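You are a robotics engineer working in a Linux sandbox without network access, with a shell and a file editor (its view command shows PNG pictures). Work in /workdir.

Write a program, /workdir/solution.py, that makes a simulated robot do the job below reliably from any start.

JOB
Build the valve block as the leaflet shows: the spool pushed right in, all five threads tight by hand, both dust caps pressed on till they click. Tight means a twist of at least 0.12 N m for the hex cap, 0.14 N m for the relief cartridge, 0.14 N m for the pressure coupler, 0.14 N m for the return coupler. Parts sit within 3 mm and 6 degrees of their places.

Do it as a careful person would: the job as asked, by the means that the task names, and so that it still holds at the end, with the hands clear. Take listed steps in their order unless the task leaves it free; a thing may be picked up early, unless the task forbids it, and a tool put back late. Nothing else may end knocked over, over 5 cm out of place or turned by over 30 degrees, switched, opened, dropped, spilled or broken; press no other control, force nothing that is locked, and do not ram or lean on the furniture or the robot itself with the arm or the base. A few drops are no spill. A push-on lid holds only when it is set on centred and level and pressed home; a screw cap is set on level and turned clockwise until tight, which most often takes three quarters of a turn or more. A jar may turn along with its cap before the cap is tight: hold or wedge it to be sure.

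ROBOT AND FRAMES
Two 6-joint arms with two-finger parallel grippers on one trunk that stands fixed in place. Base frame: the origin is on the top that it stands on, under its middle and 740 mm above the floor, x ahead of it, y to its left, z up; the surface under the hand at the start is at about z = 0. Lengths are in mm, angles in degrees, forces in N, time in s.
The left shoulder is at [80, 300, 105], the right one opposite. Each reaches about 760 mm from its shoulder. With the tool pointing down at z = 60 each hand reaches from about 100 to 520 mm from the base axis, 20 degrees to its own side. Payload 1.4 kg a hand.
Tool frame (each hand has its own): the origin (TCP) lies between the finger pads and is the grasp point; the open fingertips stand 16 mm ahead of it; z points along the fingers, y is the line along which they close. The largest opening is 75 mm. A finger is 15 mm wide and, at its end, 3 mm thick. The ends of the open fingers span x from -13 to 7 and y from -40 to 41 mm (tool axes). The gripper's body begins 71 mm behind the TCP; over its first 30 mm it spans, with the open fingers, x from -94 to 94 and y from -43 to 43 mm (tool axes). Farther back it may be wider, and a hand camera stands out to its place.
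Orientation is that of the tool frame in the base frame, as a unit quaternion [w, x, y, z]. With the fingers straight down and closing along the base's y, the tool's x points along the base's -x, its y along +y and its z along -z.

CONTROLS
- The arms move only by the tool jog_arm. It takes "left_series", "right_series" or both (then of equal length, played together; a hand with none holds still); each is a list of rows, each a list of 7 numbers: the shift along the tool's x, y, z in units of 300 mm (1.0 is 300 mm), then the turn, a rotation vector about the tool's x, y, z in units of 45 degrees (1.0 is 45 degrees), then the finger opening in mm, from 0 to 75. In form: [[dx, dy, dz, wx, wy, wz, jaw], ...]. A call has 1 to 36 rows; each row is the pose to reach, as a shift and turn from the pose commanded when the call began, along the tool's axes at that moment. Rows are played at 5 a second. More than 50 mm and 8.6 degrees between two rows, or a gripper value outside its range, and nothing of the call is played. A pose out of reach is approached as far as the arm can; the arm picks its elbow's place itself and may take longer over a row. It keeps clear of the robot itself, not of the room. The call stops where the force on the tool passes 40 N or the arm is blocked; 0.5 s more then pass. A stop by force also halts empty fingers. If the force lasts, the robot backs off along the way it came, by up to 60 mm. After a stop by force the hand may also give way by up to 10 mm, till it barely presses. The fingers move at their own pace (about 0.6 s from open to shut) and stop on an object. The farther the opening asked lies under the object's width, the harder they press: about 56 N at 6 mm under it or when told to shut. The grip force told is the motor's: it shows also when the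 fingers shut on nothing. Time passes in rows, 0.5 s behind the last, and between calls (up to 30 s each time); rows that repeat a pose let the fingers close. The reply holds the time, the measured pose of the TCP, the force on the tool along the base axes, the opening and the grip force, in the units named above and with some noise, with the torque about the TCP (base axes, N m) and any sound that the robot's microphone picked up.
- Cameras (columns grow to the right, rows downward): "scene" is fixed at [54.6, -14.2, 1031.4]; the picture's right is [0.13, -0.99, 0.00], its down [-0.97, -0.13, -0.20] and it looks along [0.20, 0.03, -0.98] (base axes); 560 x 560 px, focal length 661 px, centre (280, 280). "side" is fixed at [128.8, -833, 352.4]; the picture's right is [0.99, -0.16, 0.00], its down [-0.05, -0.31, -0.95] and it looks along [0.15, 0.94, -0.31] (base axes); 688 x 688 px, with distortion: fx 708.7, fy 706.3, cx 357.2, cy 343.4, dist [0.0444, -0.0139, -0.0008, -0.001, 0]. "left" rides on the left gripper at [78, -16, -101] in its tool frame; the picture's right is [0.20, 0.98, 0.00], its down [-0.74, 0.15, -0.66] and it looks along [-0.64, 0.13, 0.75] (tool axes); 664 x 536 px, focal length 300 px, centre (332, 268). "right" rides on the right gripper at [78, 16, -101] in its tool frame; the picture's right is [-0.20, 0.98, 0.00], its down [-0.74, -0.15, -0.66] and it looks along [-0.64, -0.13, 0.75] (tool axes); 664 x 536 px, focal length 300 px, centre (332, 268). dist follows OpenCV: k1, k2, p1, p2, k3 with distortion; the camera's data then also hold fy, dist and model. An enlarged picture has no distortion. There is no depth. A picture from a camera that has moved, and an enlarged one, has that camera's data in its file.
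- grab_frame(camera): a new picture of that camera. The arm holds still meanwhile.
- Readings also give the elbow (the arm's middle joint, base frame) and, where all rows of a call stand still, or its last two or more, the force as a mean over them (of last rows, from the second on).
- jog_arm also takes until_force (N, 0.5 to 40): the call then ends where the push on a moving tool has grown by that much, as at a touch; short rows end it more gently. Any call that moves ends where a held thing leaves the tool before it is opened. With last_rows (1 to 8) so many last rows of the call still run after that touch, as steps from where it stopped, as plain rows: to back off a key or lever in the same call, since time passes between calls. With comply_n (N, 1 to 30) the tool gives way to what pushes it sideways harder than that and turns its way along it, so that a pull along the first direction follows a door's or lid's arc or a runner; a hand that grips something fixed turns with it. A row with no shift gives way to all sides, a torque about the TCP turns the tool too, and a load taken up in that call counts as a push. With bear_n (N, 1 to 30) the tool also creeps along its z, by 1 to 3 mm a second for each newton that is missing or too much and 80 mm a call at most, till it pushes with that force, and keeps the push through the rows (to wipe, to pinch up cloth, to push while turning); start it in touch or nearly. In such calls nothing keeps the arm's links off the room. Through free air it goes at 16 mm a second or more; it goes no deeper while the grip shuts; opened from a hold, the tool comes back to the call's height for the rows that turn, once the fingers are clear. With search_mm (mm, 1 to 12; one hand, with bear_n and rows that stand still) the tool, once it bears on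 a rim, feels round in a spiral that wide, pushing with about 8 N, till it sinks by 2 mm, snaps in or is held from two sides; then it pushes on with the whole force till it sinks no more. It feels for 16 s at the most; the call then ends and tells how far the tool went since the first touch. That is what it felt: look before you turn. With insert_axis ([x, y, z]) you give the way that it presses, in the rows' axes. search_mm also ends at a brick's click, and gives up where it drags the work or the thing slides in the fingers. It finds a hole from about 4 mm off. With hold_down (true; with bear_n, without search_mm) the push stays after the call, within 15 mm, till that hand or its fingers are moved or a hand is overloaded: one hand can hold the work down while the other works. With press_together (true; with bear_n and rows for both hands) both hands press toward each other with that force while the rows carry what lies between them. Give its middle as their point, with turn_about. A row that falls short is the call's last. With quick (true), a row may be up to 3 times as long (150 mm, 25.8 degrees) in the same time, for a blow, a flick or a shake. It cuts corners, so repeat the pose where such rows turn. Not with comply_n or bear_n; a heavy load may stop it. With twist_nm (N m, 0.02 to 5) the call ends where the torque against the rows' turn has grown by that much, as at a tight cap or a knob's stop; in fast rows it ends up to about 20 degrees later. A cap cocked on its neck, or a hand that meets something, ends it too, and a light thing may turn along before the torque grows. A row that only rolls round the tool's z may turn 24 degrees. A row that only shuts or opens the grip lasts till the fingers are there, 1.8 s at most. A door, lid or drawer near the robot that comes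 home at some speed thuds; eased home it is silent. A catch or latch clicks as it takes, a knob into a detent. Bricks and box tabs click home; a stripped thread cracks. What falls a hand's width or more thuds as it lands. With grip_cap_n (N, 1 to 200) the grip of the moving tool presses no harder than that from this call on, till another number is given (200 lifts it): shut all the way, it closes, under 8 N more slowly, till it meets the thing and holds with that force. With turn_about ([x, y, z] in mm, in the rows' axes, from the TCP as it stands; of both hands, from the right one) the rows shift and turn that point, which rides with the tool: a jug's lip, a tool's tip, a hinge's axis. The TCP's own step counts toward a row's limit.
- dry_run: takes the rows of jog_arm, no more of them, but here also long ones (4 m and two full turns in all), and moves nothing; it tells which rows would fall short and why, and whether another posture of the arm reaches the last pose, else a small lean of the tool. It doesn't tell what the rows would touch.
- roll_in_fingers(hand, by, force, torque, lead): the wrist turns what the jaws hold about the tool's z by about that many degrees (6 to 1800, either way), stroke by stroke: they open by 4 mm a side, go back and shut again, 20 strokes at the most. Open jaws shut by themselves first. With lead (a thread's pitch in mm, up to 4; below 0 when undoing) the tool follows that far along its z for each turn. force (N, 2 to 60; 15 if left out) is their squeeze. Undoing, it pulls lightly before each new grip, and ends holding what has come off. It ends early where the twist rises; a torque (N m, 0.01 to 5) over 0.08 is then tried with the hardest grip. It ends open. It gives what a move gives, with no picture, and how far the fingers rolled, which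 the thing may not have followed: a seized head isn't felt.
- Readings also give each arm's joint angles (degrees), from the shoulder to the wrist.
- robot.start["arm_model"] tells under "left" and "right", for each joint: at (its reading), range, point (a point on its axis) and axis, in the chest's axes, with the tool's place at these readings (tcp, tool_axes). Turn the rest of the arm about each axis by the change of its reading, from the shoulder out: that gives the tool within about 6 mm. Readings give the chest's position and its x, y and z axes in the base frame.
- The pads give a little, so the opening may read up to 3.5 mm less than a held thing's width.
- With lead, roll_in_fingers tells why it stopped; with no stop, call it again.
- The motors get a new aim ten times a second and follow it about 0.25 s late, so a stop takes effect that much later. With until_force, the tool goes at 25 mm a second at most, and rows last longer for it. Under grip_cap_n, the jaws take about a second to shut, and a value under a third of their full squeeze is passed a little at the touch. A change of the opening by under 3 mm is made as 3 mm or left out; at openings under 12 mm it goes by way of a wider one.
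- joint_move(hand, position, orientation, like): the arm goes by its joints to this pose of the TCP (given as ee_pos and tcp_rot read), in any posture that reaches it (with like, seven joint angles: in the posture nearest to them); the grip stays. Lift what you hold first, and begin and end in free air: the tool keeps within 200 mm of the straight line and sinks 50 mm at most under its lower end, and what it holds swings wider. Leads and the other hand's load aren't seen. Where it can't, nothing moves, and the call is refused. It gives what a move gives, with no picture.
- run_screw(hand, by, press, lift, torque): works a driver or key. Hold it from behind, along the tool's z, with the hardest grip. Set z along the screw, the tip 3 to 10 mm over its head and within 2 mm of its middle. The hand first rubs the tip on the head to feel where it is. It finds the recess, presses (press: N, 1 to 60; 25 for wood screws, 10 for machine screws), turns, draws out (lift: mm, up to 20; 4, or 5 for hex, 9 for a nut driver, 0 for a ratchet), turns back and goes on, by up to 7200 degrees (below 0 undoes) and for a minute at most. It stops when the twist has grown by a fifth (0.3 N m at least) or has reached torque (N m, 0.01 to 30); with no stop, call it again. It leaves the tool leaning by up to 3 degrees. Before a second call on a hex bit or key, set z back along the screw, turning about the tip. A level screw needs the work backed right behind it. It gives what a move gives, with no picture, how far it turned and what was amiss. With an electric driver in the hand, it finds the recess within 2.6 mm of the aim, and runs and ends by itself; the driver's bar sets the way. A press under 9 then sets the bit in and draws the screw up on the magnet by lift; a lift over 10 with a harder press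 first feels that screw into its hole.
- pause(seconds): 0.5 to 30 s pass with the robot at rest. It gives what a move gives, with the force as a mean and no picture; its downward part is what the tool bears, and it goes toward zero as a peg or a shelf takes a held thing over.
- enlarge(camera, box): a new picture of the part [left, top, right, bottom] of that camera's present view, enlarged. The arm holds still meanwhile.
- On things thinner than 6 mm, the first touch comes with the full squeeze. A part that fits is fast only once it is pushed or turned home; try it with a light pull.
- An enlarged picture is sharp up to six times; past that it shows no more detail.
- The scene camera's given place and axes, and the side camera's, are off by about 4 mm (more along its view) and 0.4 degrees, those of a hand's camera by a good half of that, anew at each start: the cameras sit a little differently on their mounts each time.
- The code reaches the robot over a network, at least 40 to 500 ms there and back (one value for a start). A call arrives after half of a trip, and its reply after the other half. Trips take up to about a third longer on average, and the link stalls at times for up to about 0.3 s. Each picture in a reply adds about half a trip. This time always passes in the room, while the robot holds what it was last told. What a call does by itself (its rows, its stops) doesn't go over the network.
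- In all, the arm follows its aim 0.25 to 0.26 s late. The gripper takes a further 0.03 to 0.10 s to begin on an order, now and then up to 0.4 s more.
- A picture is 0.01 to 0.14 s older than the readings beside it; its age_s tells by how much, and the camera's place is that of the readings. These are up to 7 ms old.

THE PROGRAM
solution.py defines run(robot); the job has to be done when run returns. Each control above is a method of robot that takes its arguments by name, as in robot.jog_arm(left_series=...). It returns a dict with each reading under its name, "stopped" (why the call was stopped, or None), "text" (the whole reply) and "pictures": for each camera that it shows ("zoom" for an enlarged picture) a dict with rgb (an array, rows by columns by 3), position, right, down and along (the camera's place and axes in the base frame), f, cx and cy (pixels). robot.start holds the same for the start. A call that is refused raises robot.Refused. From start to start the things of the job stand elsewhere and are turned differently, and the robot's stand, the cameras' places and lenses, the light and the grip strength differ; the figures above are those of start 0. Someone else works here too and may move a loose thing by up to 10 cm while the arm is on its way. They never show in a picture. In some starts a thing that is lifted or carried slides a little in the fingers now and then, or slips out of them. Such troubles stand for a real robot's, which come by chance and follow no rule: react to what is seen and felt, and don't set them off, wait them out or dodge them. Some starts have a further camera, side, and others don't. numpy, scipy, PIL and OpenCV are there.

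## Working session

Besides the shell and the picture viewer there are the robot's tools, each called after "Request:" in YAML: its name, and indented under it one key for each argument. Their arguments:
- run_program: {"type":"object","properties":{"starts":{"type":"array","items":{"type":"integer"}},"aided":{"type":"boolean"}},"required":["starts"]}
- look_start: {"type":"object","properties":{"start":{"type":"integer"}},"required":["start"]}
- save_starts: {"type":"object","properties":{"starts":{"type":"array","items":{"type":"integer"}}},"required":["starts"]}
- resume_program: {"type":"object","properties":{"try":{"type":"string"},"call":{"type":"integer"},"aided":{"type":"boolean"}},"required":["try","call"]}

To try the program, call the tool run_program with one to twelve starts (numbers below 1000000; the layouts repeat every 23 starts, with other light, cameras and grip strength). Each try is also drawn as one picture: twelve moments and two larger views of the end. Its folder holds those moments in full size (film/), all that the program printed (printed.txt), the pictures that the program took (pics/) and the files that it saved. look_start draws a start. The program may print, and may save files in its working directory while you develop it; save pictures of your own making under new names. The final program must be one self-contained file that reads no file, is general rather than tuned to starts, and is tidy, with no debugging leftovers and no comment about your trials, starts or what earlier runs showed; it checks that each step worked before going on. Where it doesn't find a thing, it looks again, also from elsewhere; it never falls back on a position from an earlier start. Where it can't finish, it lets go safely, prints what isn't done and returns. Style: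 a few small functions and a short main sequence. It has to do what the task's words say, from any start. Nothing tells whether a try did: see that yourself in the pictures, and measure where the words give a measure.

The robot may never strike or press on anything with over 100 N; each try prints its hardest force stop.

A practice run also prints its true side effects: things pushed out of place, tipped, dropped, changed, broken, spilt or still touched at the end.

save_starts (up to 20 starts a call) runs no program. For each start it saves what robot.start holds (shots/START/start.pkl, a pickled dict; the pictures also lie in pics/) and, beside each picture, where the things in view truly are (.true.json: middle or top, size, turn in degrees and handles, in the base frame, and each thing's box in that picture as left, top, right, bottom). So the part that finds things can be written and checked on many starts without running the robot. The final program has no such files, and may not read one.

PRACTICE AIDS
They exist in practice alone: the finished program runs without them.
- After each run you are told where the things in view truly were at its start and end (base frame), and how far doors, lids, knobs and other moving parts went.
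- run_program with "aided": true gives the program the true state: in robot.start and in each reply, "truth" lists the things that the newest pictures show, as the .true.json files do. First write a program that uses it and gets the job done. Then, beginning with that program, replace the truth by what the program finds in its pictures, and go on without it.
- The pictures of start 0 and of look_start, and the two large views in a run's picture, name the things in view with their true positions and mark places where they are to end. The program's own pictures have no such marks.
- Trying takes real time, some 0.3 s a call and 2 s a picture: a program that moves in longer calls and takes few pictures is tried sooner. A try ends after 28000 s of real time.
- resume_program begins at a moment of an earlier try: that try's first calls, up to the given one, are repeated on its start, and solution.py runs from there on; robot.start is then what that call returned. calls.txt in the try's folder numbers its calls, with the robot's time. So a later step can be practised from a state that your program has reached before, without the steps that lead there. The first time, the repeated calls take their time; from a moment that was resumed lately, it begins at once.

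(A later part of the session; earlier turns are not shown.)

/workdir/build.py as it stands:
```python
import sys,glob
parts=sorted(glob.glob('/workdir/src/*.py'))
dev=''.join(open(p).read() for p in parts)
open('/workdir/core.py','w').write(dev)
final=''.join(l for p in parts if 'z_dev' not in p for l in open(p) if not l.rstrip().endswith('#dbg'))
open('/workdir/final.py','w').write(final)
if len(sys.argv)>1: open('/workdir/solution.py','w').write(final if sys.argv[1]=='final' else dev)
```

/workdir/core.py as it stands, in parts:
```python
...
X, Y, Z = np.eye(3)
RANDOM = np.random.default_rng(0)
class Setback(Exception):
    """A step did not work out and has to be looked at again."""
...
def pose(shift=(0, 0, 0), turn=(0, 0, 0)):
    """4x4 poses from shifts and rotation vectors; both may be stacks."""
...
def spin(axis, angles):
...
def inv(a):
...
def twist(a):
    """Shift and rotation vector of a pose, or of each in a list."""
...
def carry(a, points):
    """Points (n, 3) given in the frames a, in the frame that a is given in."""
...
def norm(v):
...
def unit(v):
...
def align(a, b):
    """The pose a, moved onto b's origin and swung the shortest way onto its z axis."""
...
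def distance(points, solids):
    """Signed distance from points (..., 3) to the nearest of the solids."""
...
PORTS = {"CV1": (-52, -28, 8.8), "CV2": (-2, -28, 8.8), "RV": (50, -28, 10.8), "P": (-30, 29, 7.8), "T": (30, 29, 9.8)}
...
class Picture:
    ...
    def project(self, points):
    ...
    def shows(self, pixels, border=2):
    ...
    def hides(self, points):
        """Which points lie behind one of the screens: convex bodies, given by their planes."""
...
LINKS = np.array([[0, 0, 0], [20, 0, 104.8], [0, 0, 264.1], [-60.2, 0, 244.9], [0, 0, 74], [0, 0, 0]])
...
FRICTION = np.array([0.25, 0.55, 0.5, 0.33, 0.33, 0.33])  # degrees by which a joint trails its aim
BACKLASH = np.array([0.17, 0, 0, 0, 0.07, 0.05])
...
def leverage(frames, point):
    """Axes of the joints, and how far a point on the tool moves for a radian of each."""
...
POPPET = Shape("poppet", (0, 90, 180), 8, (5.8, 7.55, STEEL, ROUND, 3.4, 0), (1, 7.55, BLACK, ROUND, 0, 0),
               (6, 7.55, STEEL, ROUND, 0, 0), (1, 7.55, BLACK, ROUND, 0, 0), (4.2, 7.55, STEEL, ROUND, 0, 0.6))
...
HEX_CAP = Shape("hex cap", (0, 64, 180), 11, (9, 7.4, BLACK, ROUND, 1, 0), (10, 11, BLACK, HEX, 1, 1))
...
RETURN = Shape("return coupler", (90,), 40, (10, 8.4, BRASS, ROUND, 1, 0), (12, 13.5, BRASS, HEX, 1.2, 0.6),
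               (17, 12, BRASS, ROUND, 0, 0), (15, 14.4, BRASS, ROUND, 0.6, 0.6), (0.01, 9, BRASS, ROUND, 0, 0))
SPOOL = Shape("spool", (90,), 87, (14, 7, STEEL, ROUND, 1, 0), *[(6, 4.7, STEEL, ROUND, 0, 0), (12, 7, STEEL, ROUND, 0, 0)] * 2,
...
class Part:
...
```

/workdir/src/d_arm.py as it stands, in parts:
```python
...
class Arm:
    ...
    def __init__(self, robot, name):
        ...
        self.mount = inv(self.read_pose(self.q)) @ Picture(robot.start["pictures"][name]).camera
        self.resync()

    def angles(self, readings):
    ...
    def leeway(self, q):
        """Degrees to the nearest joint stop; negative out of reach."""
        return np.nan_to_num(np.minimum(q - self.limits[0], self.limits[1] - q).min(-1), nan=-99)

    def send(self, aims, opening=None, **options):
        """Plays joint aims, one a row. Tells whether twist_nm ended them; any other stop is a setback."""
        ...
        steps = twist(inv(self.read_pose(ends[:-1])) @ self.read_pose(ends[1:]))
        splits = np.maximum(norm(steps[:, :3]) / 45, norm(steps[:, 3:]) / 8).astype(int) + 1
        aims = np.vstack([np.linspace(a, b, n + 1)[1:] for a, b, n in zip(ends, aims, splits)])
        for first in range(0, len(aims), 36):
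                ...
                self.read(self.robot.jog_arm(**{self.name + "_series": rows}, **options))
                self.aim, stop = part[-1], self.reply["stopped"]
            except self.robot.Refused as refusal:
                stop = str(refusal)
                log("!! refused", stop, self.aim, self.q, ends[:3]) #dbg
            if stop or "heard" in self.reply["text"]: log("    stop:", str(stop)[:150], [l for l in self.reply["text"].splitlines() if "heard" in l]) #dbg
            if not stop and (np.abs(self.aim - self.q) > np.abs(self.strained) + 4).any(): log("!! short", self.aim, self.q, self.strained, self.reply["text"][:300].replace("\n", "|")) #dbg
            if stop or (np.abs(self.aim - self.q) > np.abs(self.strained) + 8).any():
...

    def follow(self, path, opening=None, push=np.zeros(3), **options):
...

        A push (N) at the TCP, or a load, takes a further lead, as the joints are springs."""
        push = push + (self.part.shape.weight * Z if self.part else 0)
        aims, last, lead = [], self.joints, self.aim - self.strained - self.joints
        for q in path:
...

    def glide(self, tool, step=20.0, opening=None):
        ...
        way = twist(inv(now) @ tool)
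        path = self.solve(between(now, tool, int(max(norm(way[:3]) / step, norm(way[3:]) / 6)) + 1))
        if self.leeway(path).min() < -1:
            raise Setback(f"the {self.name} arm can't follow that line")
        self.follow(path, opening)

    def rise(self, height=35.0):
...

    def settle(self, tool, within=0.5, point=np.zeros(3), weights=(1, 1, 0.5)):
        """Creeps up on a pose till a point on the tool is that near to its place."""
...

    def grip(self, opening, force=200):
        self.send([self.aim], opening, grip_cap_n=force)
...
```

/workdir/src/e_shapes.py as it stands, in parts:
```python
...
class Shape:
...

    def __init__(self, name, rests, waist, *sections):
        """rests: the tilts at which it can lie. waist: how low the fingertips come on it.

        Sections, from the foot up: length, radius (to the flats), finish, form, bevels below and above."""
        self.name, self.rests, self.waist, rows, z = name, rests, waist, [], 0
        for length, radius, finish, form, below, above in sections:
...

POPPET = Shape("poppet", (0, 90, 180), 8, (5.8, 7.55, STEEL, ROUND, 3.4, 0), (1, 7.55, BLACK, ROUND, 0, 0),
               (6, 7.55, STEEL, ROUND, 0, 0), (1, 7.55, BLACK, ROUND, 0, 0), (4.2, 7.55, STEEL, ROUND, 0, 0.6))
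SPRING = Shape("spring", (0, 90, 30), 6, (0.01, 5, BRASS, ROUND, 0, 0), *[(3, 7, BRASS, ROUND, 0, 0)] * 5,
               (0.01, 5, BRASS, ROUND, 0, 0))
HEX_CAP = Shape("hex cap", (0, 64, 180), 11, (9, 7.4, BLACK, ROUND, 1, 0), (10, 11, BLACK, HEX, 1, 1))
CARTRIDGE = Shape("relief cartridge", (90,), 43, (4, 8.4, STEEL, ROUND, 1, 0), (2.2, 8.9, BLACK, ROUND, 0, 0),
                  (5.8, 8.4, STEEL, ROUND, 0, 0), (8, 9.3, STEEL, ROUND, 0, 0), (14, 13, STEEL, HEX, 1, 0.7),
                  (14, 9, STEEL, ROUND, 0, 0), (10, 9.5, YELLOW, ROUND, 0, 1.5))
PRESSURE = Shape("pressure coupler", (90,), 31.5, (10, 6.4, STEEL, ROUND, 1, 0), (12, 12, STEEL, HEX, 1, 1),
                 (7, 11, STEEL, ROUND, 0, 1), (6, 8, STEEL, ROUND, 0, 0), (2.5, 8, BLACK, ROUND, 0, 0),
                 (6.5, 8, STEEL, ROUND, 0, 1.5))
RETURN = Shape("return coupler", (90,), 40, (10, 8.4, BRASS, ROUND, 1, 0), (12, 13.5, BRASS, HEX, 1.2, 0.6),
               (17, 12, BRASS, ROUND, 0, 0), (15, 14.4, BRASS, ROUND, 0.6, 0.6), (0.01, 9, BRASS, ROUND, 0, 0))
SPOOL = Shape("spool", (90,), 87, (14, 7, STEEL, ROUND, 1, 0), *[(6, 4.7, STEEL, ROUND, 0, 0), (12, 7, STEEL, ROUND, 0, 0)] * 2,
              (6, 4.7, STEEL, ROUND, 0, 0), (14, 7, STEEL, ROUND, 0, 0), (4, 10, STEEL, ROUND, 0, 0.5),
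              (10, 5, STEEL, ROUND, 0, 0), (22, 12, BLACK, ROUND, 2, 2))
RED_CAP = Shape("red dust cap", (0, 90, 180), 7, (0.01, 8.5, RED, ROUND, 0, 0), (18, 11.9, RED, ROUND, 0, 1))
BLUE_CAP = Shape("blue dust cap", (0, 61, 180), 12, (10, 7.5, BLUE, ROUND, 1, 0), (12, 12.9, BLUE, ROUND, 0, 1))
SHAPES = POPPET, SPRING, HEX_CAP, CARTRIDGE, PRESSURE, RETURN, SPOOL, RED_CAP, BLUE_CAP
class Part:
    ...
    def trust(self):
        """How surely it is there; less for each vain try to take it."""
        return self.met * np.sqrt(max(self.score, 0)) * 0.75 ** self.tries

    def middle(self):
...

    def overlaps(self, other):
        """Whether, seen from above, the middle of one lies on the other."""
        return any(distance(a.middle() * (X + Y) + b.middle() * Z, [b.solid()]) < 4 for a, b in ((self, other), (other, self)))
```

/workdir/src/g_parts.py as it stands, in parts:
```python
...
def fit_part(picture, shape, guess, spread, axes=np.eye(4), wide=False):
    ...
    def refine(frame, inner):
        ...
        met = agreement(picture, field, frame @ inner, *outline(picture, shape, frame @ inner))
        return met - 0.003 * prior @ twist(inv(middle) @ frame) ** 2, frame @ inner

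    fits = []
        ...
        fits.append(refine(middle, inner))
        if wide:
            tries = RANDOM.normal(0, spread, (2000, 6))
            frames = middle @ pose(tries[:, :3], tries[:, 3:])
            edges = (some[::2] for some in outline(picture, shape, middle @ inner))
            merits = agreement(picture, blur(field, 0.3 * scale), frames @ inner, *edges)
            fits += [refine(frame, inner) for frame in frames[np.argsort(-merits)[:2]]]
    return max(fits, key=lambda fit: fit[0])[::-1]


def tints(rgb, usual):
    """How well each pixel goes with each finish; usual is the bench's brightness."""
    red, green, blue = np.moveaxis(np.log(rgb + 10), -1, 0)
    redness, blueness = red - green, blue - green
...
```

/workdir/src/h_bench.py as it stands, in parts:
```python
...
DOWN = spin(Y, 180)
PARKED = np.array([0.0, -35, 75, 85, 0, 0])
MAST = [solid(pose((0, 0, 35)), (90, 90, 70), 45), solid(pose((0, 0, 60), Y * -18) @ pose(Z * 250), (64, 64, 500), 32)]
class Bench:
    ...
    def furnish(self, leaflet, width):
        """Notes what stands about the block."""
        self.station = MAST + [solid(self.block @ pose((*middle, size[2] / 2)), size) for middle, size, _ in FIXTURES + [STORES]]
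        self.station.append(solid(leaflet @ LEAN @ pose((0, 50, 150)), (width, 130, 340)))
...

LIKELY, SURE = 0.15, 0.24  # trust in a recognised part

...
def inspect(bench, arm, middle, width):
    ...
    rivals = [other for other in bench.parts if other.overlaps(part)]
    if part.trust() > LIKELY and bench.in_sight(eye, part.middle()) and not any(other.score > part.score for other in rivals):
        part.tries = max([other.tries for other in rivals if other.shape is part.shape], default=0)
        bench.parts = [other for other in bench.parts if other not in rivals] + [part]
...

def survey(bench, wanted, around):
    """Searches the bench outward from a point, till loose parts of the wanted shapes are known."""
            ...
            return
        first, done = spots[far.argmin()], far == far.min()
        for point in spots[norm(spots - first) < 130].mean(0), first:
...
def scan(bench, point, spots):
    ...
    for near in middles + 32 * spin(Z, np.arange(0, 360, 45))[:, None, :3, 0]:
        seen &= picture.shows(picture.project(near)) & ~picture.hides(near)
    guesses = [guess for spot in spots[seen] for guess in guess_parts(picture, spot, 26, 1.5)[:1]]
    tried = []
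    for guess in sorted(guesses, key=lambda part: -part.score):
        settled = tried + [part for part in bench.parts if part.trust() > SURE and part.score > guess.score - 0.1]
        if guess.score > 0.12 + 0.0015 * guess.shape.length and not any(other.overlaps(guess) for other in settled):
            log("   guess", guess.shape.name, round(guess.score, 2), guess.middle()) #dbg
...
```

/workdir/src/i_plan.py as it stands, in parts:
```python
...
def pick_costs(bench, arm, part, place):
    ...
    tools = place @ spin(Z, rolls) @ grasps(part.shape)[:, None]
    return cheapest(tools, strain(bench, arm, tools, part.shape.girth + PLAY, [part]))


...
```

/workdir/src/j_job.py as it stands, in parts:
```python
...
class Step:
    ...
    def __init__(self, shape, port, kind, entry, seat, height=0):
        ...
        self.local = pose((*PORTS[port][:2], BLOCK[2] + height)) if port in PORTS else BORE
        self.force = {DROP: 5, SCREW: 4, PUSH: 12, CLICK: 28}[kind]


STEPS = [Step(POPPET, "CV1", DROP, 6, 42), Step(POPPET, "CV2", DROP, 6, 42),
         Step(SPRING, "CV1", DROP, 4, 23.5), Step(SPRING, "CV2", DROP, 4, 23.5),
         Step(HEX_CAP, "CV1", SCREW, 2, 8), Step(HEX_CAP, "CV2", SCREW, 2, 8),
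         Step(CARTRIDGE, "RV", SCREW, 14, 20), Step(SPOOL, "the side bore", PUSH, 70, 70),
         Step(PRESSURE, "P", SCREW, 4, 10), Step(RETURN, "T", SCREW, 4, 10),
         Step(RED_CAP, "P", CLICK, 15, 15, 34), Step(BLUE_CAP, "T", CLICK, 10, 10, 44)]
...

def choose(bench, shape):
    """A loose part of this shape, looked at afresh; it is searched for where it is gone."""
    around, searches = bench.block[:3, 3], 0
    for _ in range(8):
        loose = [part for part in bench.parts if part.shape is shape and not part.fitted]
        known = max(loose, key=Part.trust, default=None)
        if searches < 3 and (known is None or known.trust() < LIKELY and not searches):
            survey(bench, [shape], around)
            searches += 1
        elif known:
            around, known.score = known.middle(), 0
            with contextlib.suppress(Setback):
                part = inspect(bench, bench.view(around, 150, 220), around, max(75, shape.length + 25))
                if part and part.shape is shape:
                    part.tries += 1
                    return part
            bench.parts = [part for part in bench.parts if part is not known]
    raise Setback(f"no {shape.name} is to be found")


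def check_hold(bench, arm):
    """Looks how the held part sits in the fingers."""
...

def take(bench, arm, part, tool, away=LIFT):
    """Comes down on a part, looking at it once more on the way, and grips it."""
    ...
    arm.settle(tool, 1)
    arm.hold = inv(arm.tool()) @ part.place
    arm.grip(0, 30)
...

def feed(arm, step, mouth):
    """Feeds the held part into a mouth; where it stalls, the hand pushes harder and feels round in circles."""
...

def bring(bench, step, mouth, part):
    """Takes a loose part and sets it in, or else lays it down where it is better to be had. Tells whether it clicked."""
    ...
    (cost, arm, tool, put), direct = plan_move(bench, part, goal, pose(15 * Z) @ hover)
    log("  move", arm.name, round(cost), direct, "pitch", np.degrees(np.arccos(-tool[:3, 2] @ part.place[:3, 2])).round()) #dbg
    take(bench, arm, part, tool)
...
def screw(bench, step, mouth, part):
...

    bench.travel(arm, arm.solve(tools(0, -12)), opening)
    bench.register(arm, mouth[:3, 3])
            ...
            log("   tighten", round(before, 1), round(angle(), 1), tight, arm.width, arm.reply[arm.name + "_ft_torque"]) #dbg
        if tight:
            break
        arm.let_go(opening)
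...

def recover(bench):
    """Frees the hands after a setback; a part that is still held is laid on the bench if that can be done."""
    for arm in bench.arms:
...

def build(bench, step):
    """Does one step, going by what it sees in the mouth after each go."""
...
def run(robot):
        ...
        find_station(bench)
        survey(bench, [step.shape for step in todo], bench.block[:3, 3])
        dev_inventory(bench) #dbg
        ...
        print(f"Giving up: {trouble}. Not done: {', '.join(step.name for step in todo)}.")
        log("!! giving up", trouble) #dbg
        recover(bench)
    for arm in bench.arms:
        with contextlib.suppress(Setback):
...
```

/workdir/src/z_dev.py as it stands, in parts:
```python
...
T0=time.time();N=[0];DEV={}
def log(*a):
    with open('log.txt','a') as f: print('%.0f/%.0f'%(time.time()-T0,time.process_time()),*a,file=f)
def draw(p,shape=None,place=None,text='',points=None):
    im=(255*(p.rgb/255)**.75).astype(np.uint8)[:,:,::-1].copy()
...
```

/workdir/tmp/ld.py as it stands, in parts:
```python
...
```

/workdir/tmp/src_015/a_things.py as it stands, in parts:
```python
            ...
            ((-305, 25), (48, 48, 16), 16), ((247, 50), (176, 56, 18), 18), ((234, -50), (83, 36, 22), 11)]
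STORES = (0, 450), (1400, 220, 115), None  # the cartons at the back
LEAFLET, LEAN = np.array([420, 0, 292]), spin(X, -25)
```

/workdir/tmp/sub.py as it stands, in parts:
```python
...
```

```bash
cd /workdir/tmp; cat > ed1.py <<'EOF'
from sub import *
# things
sub('a_things.py','''STORES = (0, 450), (1400, 220, 115), None  # the cartons at the back
''','''STORES = [((0, 450), (1400, 220, 115), 0), ((-900, 100), (340, 900, 115), 0), ((900, 100), (340, 900, 115), 0)]  # cartons
''')
sub('h_bench.py','FIXTURES + [STORES]]','FIXTURES + STORES]')
sub('h_bench.py','PARKED = np.array([0.0, -35, 75, 85, 0, 0])','PARKED = np.array([0.0, -25, 78, 82, 0, 0])')
# arm
sub('d_arm.py','''        """Degrees to the nearest joint stop; negative out of reach."""
        return np.nan_to_num(np.minimum(q - self.limits[0], self.limits[1] - q).min(-1), nan=-99)
''','''        """Degrees to the nearest joint stop, or to where the wrist comes over the arm's foot; negative out of reach."""
        outward = LINKS[1, 0] + carry(spin(Y, q[..., 1:4].cumsum(-1)), LINKS[2:5, None])[..., 0].sum((-1, -2))
        stops = np.minimum(q - self.limits[0], self.limits[1] - q).min(-1)
        return np.nan_to_num(np.minimum(stops, (outward - 55) / 4), nan=-99)
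''')
sub('d_arm.py','''        splits = np.maximum(norm(steps[:, :3]) / 45, norm(steps[:, 3:]) / 8).astype(int) + 1
''','''        splits = np.max([norm(steps[:, :3]) / 45, norm(steps[:, 3:]) / 8, np.abs(np.diff(ends, axis=0)).max(1) / 8], 0).astype(int) + 1
''')
sub('d_arm.py','''                self.aim, stop = part[-1], self.reply["stopped"]
''','''                self.aim, stop = part[-1], self.reply["stopped"]
                if not stop and self.lag() > 2.5:
                    log("!! lag", self.aim, self.q, self.strained) #dbg
                    self.read(self.robot.pause(seconds=1))
''')
between('d_arm.py','            if not stop and (np.abs(self.aim - self.q)','                self.resync()\n                if stop and','''            if not stop and self.lag() > 4: log("!! short", self.aim, self.q, self.strained, self.reply["text"][:300].replace("\\n", "|")) #dbg
            if stop or self.lag() > 8:
''')
sub('d_arm.py','''    def send(self, aims''','''    def lag(self):
        """By how many degrees a joint trails its aim at most, the lead for a push left aside."""
        return (np.abs(self.aim - self.q) - np.abs(self.strained)).max()

    def send(self, aims''')
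sub('d_arm.py','''        push = push + (self.part.shape.weight * Z if self.part else 0)
''','''        if self.leeway(np.array(path)).min() < min(self.leeway(self.joints), 0) - 1:
            raise Setback(f"the {self.name} arm can't go that way")
        push = push + (self.part.shape.weight * Z if self.part else 0)
''')
sub('d_arm.py','''        path = self.solve(between(now, tool, int(max(norm(way[:3]) / step, norm(way[3:]) / 6)) + 1))
        if self.leeway(path).min() < -1:
            raise Setback(f"the {self.name} arm can't follow that line")
        self.follow(path, opening)
''','''        self.follow(self.solve(between(now, tool, int(max(norm(way[:3]) / step, norm(way[3:]) / 6)) + 1)), opening)
''')
between('d_arm.py','    def settle(','    def grip(','''    def settle(self, tool, within, point=np.zeros(3), weights=1):
        """Creeps up on a pose till a point on the tool is that near to its place, or comes no nearer."""
        goal, gaps = self.solve(tool), [np.inf] * 3
        for _ in range(8):
            now = carry(self.tool(), point[None])[0]
            way = carry(tool, point[None])[0] - now
            gaps.append(norm(way * weights))
            if gaps[-1] < within or np.ptp(gaps[-3:]) < 0.25 or np.isnan(goal).any():
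                break
            moves = np.radians(leverage(self.frames(self.joints), now)[1])
            wrist = (goal - self.joints)[3:] * (np.abs(goal - self.joints)[3:] > 0.25)
            miss = np.r_[np.linalg.lstsq(moves[:3].T, way - wrist @ moves[3:], rcond=1e-2)[0], wrist]
            sign = np.sign(miss)
            lead = np.clip(sign * (self.aim - self.strained - self.q), 0.8 * FRICTION, 2 * FRICTION) + BACKLASH
            self.send([np.where(np.abs(miss) > 0.035, self.joints + self.strained + miss + sign * lead, self.aim)])
        log("    settle", np.array(gaps[3:])) #dbg

''')
# shapes
sub('e_shapes.py','''    def __init__(self, name, rests, waist, *sections):
        """rests: the tilts at which it can lie. waist: how low the fingertips come on it.
''','''    def __init__(self, name, rests, waist, usual, *sections):
        """rests: the tilts at which it can lie. waist: how low the fingertips come on it. usual: how well it matches.
''')
sub('e_shapes.py','self.name, self.rests, self.waist, rows, z = name, rests, waist, [], 0','self.name, self.rests, self.waist, self.usual, rows, z = name, rests, waist, usual, [], 0')
sub('e_shapes.py','(0, 90, 180), 8, (5.8','(0, 90, 180), 7, 0.44, (5.8')
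sub('e_shapes.py','(0, 90, 30), 6, (0.01, 5, BRASS, ROUND, 0, 0), *[(3, 7, BRASS','(0, 90, 30), 6, 0.4, (0.01, 5, BRASS, ROUND, 0, 0), *[(3, 6.8, BRASS')
sub('e_shapes.py','(0, 64, 180), 11, (9','(0, 64, 180), 11, 0.6, (9')
sub('e_shapes.py','(90,), 43, (4','(90,), 43, 0.52, (4')
sub('e_shapes.py','(90,), 31.5, (10','(90,), 31.5, 0.36, (10')
sub('e_shapes.py','(90,), 40, (10','(90,), 40, 0.6, (10')
sub('e_shapes.py','''(90,), 87, (14, 7, STEEL, ROUND, 1, 0), *[(6, 4.7, STEEL, ROUND, 0, 0), (12, 7, STEEL, ROUND, 0, 0)] * 2,
''','''(90,), 87, 0.5, (14, 7, STEEL, ROUND, 1, 0),
              *[(6, 4.7, STEEL, ROUND, 0, 0), (12, 7, STEEL, ROUND, 0, 0)] * 2,
''')
sub('e_shapes.py','(0, 90, 180), 7, (0.01, 8.5','(0, 90, 180), 7, 0.55, (0.01, 8.5')
sub('e_shapes.py','(0, 61, 180), 12, (10','(0, 61, 180), 12, 0.44, (10')
sub('e_shapes.py','''        """How surely it is there; less for each vain try to take it."""
        return self.met * np.sqrt(max(self.score, 0)) * 0.75 ** self.tries
''','''        """How surely it is there: about 1 if seen clearly, and less for each vain try to take it."""
        return self.met * np.sqrt(max(self.score, 0)) / self.shape.usual * 0.75 ** self.tries
''')
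sub('e_shapes.py','''    def overlaps(self, other):
        """Whether, seen from above, the middle of one lies on the other."""
        return any(distance(a.middle() * (X + Y) + b.middle() * Z, [b.solid()]) < 4 for a, b in ((self, other), (other, self)))
''','''    def covers(self, other):
        """Whether, seen from above, the other's middle lies on it."""
        return distance(other.middle() * (X + Y) + self.middle() * Z, [self.solid()]) < 4

    def overlaps(self, other):
        return self.covers(other) or other.covers(self)
''')
# fits: also try nearer and farther
sub('g_parts.py','''    return max(fits, key=lambda fit: fit[0])[::-1]
''','''    place = max(fits, key=lambda fit: fit[0])[1]
    for shift in (-4, 4) if wide else ():
        frame = pose(shape.middle(place), twist(axes)[3:])
        fits.append(refine(pose(shift * unit(frame[:3, 3] - picture.camera[:3, 3])) @ frame, inv(frame) @ place))
    return max(fits, key=lambda fit: fit[0])[::-1]
''')
EOF
python3 ed1.py; grep -n "refine" ../src/g_parts.py
```

```text
38:    def refine(frame, inner):
60:        fits.append(refine(middle, inner))
66:            fits += [refine(frame, inner) for frame in frames[np.argsort(-merits)[:2]]]
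70:        fits.append(refine(pose(shift * unit(frame[:3, 3] - picture.camera[:3, 3])) @ frame, inv(frame) @ place))
```

```bash
cd /workdir/tmp; cat > ed2.py <<'EOF'
from sub import *
sub('d_arm.py','np.ptp(gaps[-3:]) < 0.25','np.ptp(gaps[-4:]) < 0.3')
sub('g_parts.py','''        return met - 0.003 * prior @ twist(inv(middle) @ frame) ** 2, frame @ inner
''','''        return met - 0.003 * prior @ twist(inv(middle) @ frame) ** 2, frame, inner
''')
between('g_parts.py','    place = max(fits, key=lambda fit: fit[0])[1]','\n\ndef tints','''    if wide:
        _, frame, inner = max(fits, key=lambda fit: fit[0])
        fits += [refine(pose(shift * unit(frame[:3, 3] - picture.camera[:3, 3])) @ frame, inner) for shift in (-4, 4)]
    met, frame, inner = max(fits, key=lambda fit: fit[0])
    return frame @ inner, met
''')
# bench
sub('h_bench.py','LIKELY, SURE = 0.15, 0.24  # trust in a recognised part','''LIKELY, SURE = 0.4, 0.68  # trust in a recognised part
NEAR, FAR = 520, 1200  # how far a search goes''')
sub('h_bench.py','''    if part.trust() > LIKELY and bench.in_sight(eye, part.middle()) and not any(other.score > part.score for other in rivals):
''','''    port = min(norm(carry(inv(bench.block), part.middle()[None])[0, :2] - (x, y)) for x, y, _ in PORTS.values()) < 9
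    if part.trust() > LIKELY and bench.in_sight(eye, part.middle()) and not (port or any(other.score > part.score for other in rivals)):
''')
between('h_bench.py','def survey(','        first, done =','''def survey(bench, wanted, around, reach):
    """Searches the bench outward from a point, till loose parts of the wanted shapes are known."""
    spots = np.array(list(itertools.product(np.arange(-660, 620, 45), np.arange(-420, 300, 45), [0]))) + RANDOM.uniform(0, 45) * (X + Y)
    spots = carry(bench.block, spots[norm((spots - carry(inv(bench.block), around[None])) * (1, 1.6, 0)) < reach])
    spots = np.array([spot + bench.level(spot) * Z for spot in spots if min(norm(spot - arm.foot[:3, 3]) for arm in bench.arms) < 780])
    spots = spots[bench.in_sight(spots + 100 * Z, spots + 10 * Z)]
    while len(spots):
        far = norm((spots - around) @ bench.block[:3, :3] * (1, 1.6, 0))
        known = [part.shape for part in bench.parts if not part.fitted and part.trust() > SURE]
        if not collections.Counter(wanted) - collections.Counter(known):
            return
''')
sub('h_bench.py','''        seen &= picture.shows(picture.project(near)) & ~picture.hides(near)
''','''        seen &= picture.shows(picture.project(near)) & ~picture.hides(near)
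        near = 0.7 * near + 0.3 * middles
        seen &= bench.in_sight(eye, near) | (distance(near, bench.station[:3]) < 15)
''')
sub('h_bench.py','not any(other.overlaps(guess) for other in settled)','not any(other.covers(guess) for other in settled)')
# plan
sub('i_plan.py','''    return cheapest(tools, strain(bench, arm, tools, part.shape.girth + PLAY, [part]))
''','''    blind = ~bench.in_sight((LIFT @ tools @ arm.seat())[..., :3, 3], part.shape.middle(place))
    whim = RANDOM.uniform(0, 30 * max(part.tries - 1, 0), len(PITCHES))[:, None]
    return cheapest(tools, strain(bench, arm, tools, part.shape.girth + PLAY, [part]) + 25 * blind + whim)
''')
# job
sub('j_job.py','''        self.force = {DROP: 5, SCREW: 4, PUSH: 12, CLICK: 28}[kind]
''','''        self.force = {DROP: 5, SCREW: 4, PUSH: 12, CLICK: 28}[kind]
''')
sub('j_job.py','''Step(POPPET, "CV1", DROP, 6, 42), Step(POPPET, "CV2", DROP, 6, 42)''','''Step(POPPET, "CV1", DROP, 5, 42), Step(POPPET, "CV2", DROP, 5, 42)''')
sub('j_job.py','''SCREW, 2, 8), Step(HEX_CAP, "CV2", SCREW, 2, 8)''','''SCREW, 1.5, 7.5), Step(HEX_CAP, "CV2", SCREW, 1.5, 7.5)''')
sub('j_job.py','''SCREW, 4, 10), Step(RETURN, "T", SCREW, 4, 10)''','''SCREW, 3.3, 9.5), Step(RETURN, "T", SCREW, 3.3, 9.5)''')
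between('j_job.py','def choose(','def check_hold(','''def choose(bench, shape):
    """A loose part of this shape, looked at afresh; it is searched for where it is gone."""
    around, searches = bench.block[:3, 3], [FAR, NEAR, NEAR]
    for _ in range(9):
        known = max((part for part in bench.parts if part.shape is shape and not part.fitted), key=Part.trust, default=None)
        if searches and (known is None or known.trust() < LIKELY and len(searches) == 3):
            survey(bench, [shape], around, searches.pop())
            around = bench.block[:3, 3]
        elif known:
            around = known.middle() if known.trust() > SURE else around
            known.score = 0
            with contextlib.suppress(Setback):
                part = inspect(bench, bench.view(known.middle(), 150, 220), known.middle(), max(75, shape.length + 25))
                if part and part.shape is shape:
                    part.tries += 1
                    return part
            bench.parts = [part for part in bench.parts if part is not known]
    raise Setback(f"no {shape.name} is to be found")


''')
between('j_job.py','def take(','    arm.hold = inv(arm.tool()) @ part.place','''def take(bench, arm, part, tool):
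    """Comes down on a part, looking at it once more on the way, and grips it; lower after each vain try."""
    shape = part.shape
    bench.travel(arm, arm.solve(LIFT @ tool), shape.girth + PLAY)
    picture = look_at(bench, arm, shape, part.place)
    place, met = fit_part(picture, shape, part.place, (2.5, 2.5, 2.2, 1.5, 1.5, 3), wide=True)
    snap(picture, shape, place, "pre %.2f" % met); log("  pre", round(met, 2), shape.middle(place) - part.middle()) #dbg
    if met > 0.3:
        tool, part.place = align(part.place, place) @ inv(part.place) @ tool, align(part.place, place)
    elif bench.in_sight(picture.camera[:3, 3], part.middle()):
        raise Setback(f"the {shape.name} isn't where it was")
    tool = pose(-np.clip(1.5 * (part.tries - 1), 0, 4) * Z) @ tool
    arm.glide(tool, 8)
    arm.settle(tool, 1, weights=(1, 1, 0.7))
''')
between('j_job.py','def feed(','def bring(','''def lower(arm, mouth, deepest):
    """Takes the held part to just above a mouth, and creeps down the axis till it touches or is that deep."""
    out, depth = mouth[:3, 2], offset(mouth, arm.tool() @ arm.hold)[0]
    if depth > -4:
        arm.glide(pose((depth + 5) * out) @ arm.tool(), 4)
    level = align(arm.tool() @ arm.hold, mouth) @ inv(arm.hold)
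    arm.glide(pose(4.5 * out) @ level, 4)
    for depth in np.arange(-4, deepest + 1.5, 3):
        arm.settle(pose(-depth * out) @ level, 0.7, arm.hold[:3, 3], 1 - 0.6 * np.abs(out))
        log("   lower", depth, twist(inv(mouth) @ align(mouth, arm.tool() @ arm.hold))[:5]) #dbg
        if offset(mouth, arm.tool() @ arm.hold)[0] < depth - 2:
            break


def gauge(arm, mouth):
    """Where a mouth seems to be to the held part, from a touch on its rim: the camera tells ranges less well than directions."""
    sight = unit((inv(mouth) @ arm.tool() @ arm.hold - inv(mouth) @ arm.tool() @ arm.seat())[:3, 3])
    lower(arm, mouth @ pose(RANDOM.choice((-6.5, 6.5)) * unit(np.cross(Z, sight))), 8)
    arm.follow([arm.joints])
    depth = np.clip(offset(mouth, arm.tool() @ arm.hold)[0], -5, 5)
    log("   gauge", depth, sight) #dbg
    return mouth @ pose(-depth * np.r_[sight[:2] * sight[2] / (sight[2] ** 2 + 0.1), 1])


def feed(arm, step, mouth):
    """Feeds the held part into a mouth; where it stalls, the hand pushes harder and feels round in circles."""
    out, level = mouth[:3, 2], align(arm.tool() @ arm.hold, mouth) @ inv(arm.hold)
    depth = offset(mouth, arm.tool() @ arm.hold)[0]
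    force, stride, sway, arm.clicked = 0, 2, 0, False
    while force <= (step.force if depth > 6 else 3) and not arm.clicked and depth < step.entry + (6 if step.kind != DROP else 0):
        share = np.linspace(0, 1, 17 if sway else 7)[1:, None]
        circles = sway * np.sin(np.pi * share) ** 0.5 * carry(spin(Z, 720 * share[:, 0]), X[None])[:, 0] @ mouth[:3, :3].T
        sink = depth + stride * np.minimum(share * (4 if sway else 1), 1)
        arm.follow(arm.solve(pose(circles - sink * out) @ level), push=-force * out)
        gain = offset(mouth, arm.tool() @ arm.hold)[0] - depth
        log("   feed F", force, "stride", round(stride, 1), "sway", sway, twist(inv(mouth) @ align(mouth, arm.tool() @ arm.hold))[:5], arm.reply[arm.name + "_force"]) #dbg
        depth += gain
        stride = max(min(1.5 * gain, 10, step.entry + 1 - depth), 1.5)
        if gain < 1 or depth > step.entry:
            force += 1 if depth < 6 else 2 if force < 8 else 4
            sway = 0 if depth > step.entry - 1 else min(sway + 2, 5) if depth < 6 else 1.5
        else:
            sway = 0
    arm.follow([arm.joints])


def set_in(bench, arm, step, mouth):
    """Feeds the held part in, and lets go once it is seen to be in."""
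    seeming, tolerance = mouth, 2.2 + 0.06 * step.entry
    for attempt in range(7):
        bench.register(arm, mouth[:3, 3])
        check_hold(bench, arm)
        depth, off, _ = offset(seeming, arm.tool() @ arm.hold)
        log("  set_in", round(depth, 1), round(off, 1)) #dbg
        if attempt and (arm.clicked or off < tolerance and depth > min(step.entry - 1.7, 4 + step.entry / attempt)):
            return release(arm)
        if depth < 6 or off > tolerance:
            seeming = gauge(arm, mouth) if attempt % 2 else seeming
            lower(arm, seeming @ pose(RANDOM.normal(0, 0.8 * (attempt > 1), 3) * (X + Y)), min(step.entry, 5))
        feed(arm, step, seeming)
    raise Setback(f"the {step.name} doesn't go in")


''')
sub('j_job.py','np.degrees(np.arccos(-tool[:3, 2] @ part.place[:3, 2])).round()','np.degrees(np.arccos(np.clip(-tool[:3, 2] @ part.place[:3, 2], -1, 1))).round()')
between('j_job.py','''    bench.travel(arm, arm.solve(tools(0, -12)), opening)''','''        if tight:
            break''','''    def stalls():
        before = angle()
        stop = turn(before + 15, 1, twist_nm=TWIST) #dbg
        log("   tighten", round(before, 1), round(angle(), 1), stop, arm.width, arm.reply[arm.name + "_ft_torque"]) #dbg
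        return stop and angle() < before + 7 #dbg
        return turn(before + 15, 1, twist_nm=TWIST) and angle() < before + 7

    bench.travel(arm, arm.solve(tools(0, -12)), opening)
    bench.register(arm, mouth[:3, 3])
    arm.glide(tools(0), 6)
    arm.settle(tools(0), 1, weights=(1, 1, 0.5))
    tight = False
    for _ in range(int((step.seat - depth) / PITCH * 360 / span) + 6):
        arm.grip(0, 20)
        width = arm.width #dbg
        if not step.shape.girth - 4 < arm.width < opening - 4:
            break
        stopped = turn(span, press=1.7, twist_nm=0.06)
        depth = min(depth + PITCH * angle() / 360, step.seat)
        log("   stroke", round(angle()), round(depth, 1), width, arm.width, stopped, (inv(tools(angle())) @ arm.tool())[:3, 3]) #dbg
        if stopped:
            if angle() > max(span - 50, 50):
                arm.let_go(opening)
                turn(angle() - 60 if step.shape.flats else 0)
            arm.grip(0, 200)
            tight = all([stalls() for _ in range(4)][2:])
''')
between('j_job.py','def recover(','def build(','''def recover(bench, step):
    """Frees the hands after a setback. A part that is still held is laid on the bench, unless it is well in its mouth."""
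    mouth = bench.block @ step.local
    for arm in bench.arms:
        with contextlib.suppress(Setback):
            depth, off, _ = offset(mouth, arm.tool() @ arm.hold) if arm.holds() else (np.inf, 0, 0)
            if off > 4 or depth < step.entry / 2 + 1:
                if off < 20 and depth > -8:
                    arm.glide(pose((depth + 10) * mouth[:3, 2]) @ arm.tool(), 4)
                arm.rise()
                tools = np.array(free_places(bench, arm.part, arm.part.shape.rests, 300)) @ spin(Z, np.arange(0, 360, 30))[:, None] @ inv(arm.hold)
                costs = strain(bench, arm, tools, arm.part.shape.girth + 8, [])
                lay_down(bench, arm, tools.reshape(-1, 4, 4)[costs.argmin()])
        with contextlib.suppress(Setback):
            if arm.part:
                release(arm)
            elif np.abs(arm.q - PARKED).max() > 5:
                arm.let_go(max(arm.width, 35))
                arm.rise()


''')
sub('j_job.py','''            recover(bench)
        part = look_in''','''            recover(bench, step)
        part = look_in''')
sub('j_job.py','''        log("!! giving up", trouble) #dbg
        recover(bench)
''','''        log("!! giving up", trouble) #dbg
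''')
sub('j_job.py','todo], bench.block[:3, 3])','todo], bench.block[:3, 3], NEAR)')
sub('z_dev.py','''def log(*a):
''','''def log(*a):
    if time.time()-T0>6000 and 'over' not in DEV: DEV['over']=1;raise RuntimeError('time cap')
''')
EOF
python3 ed2.py; cd ..; python3 build.py dev; python3 -c "import core, final"; grep -n "station\[" src/*.py
```

```text
src/h_bench.py:237:        seen &= bench.in_sight(eye, near) | (distance(near, bench.station[:3]) < 15)
src/z_dev.py:23:    f=inv(bench.station[-1][0])@pose((0,-50,-150));t=np.linspace(0,1,40)[:,None]
```

```bash
cd /workdir/tmp; python3 - <<'EOF'
from sub import *
sub('h_bench.py','distance(near, bench.station[:3]) < 15','distance(near, bench.station) < 3')
EOF
cd ..; python3 build.py dev; cd tmp; cat > x15.py <<'EOF'
from ld import *
import dev,core,time
core.log=lambda *a:None
for s in map(int,sys.argv[1:]):
    t0=time.time();r=dev.Fake(s);b=Bench(r);tr=r.start['truth'];tb=[t for t in tr if t['name']=='valve block'][0];b.block=pose(np.array(tb['centre'])*(X+Y),Z*tb['yaw'])
    t=dev.truth(r.start,'leaflet')[0];b.furnish(pose(np.array(t['centre'])*(X+Y),Z*t['yaw'])@pose(-96.5*Y),460);dev.add_parts(b,tr);out=[]
    for st in STEPS:
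        ps=[p for p in b.parts if p.shape is st.shape and not p.fitted]
        if not ps: out.append('?');continue
        p=ps[0];mouth=b.block@st.local;goal,hover=mouth@pose(-st.entry*Z),pose((st.entry+8)*mouth[:3,2])
        if st.shape is SPOOL: p.place=max(dev.truth_poses(p.truth),key=lambda P:P[:3,2]@b.block[:3,0])
        try:
            m,d=plan_move(b,p,goal,pose(15*Z)@hover);o='%d%s'%(m.cost,'' if d else 's')
            p.place=mouth@pose(-st.seat*Z);p.fitted=True
            if st.kind==SCREW: o+='/%d'%plan_strokes(b,p,p.place)[2]
        except Setback as e: o='FAIL';p.place=mouth@pose(-st.seat*Z);p.fitted=True
        out.append(o)
    print(s,' '.join(out),round(time.time()-t0),flush=True)
EOF
(timeout 570 python3 x15.py 15 16 17 18 19 20 21 22 0 1 2 > x15a.txt 2>&1 &) ; timeout 570 python3 x15.py 8 9 10 11 12 13 14 3 4 5 6 7; cat x15a.txt
```

```text
8 22 28 22 19 5/180 9/180 36/180 43 46/180 FAIL 7 19 23
9 23 27 20 24 6/180 6/180 59/180 43 23/180 21/180 13 18 6
10 FAIL 20 FAIL 29 23/180 4/180 39/180 26 22/180 38/160 14 8 47
11 22 18 20 18 5/180 3/180 53/180 43 32/180 26/180 7 20 5
12 18 22 18 20 7/180 5/180 51s/180 26 47/180 21/160 7 6 8
13 20 20 18 21 0/180 4/180 FAIL 26 29/180 24/160 31 8 15
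14 19 18 20 20 0/180 2/180 FAIL 21 41s/180 55/180 16 7 20
3 18 23 18 94s 1/180 3/180 53s/180 26 46/180 27/160 7 29 15
4 18 22 18 24 26/180 FAIL 45/180 40 47s/180 42/180 7 6 14
5 22 25 22 18 5/180 6/180 20/180 43 68s/180 27/180 13 18 9
6 46 47 35 24 21/180 21/180 40/180 51 62s/180 44/180 6 6 7
7 27 25 24 24 26/180 7/180 80s/180 43 57s/180 49/180 6 19 10
15 36 45 45 45 27/60 27/60 35/60 FAIL FAIL 62s/80 26 31 31
16 21 18 18 18 3/180 0/180 44s/180 19 71s/180 23/180 6 6 12
17 30 ? 20 21 3/180 4/180 42s/180 26 22/180 42s/160 9 6 10
18 FAIL 35 43 19 14/180 8/180 41s/180 48 67s/180 FAIL 10 31 42
19 62 19 33 21 0/180 2/180 42s/180 40 88s/180 76s/180 FAIL 7 34
20 18 91s 55 18 2/180 1/180 45s/180 21 54s/180 23/180 42 58s 24
```

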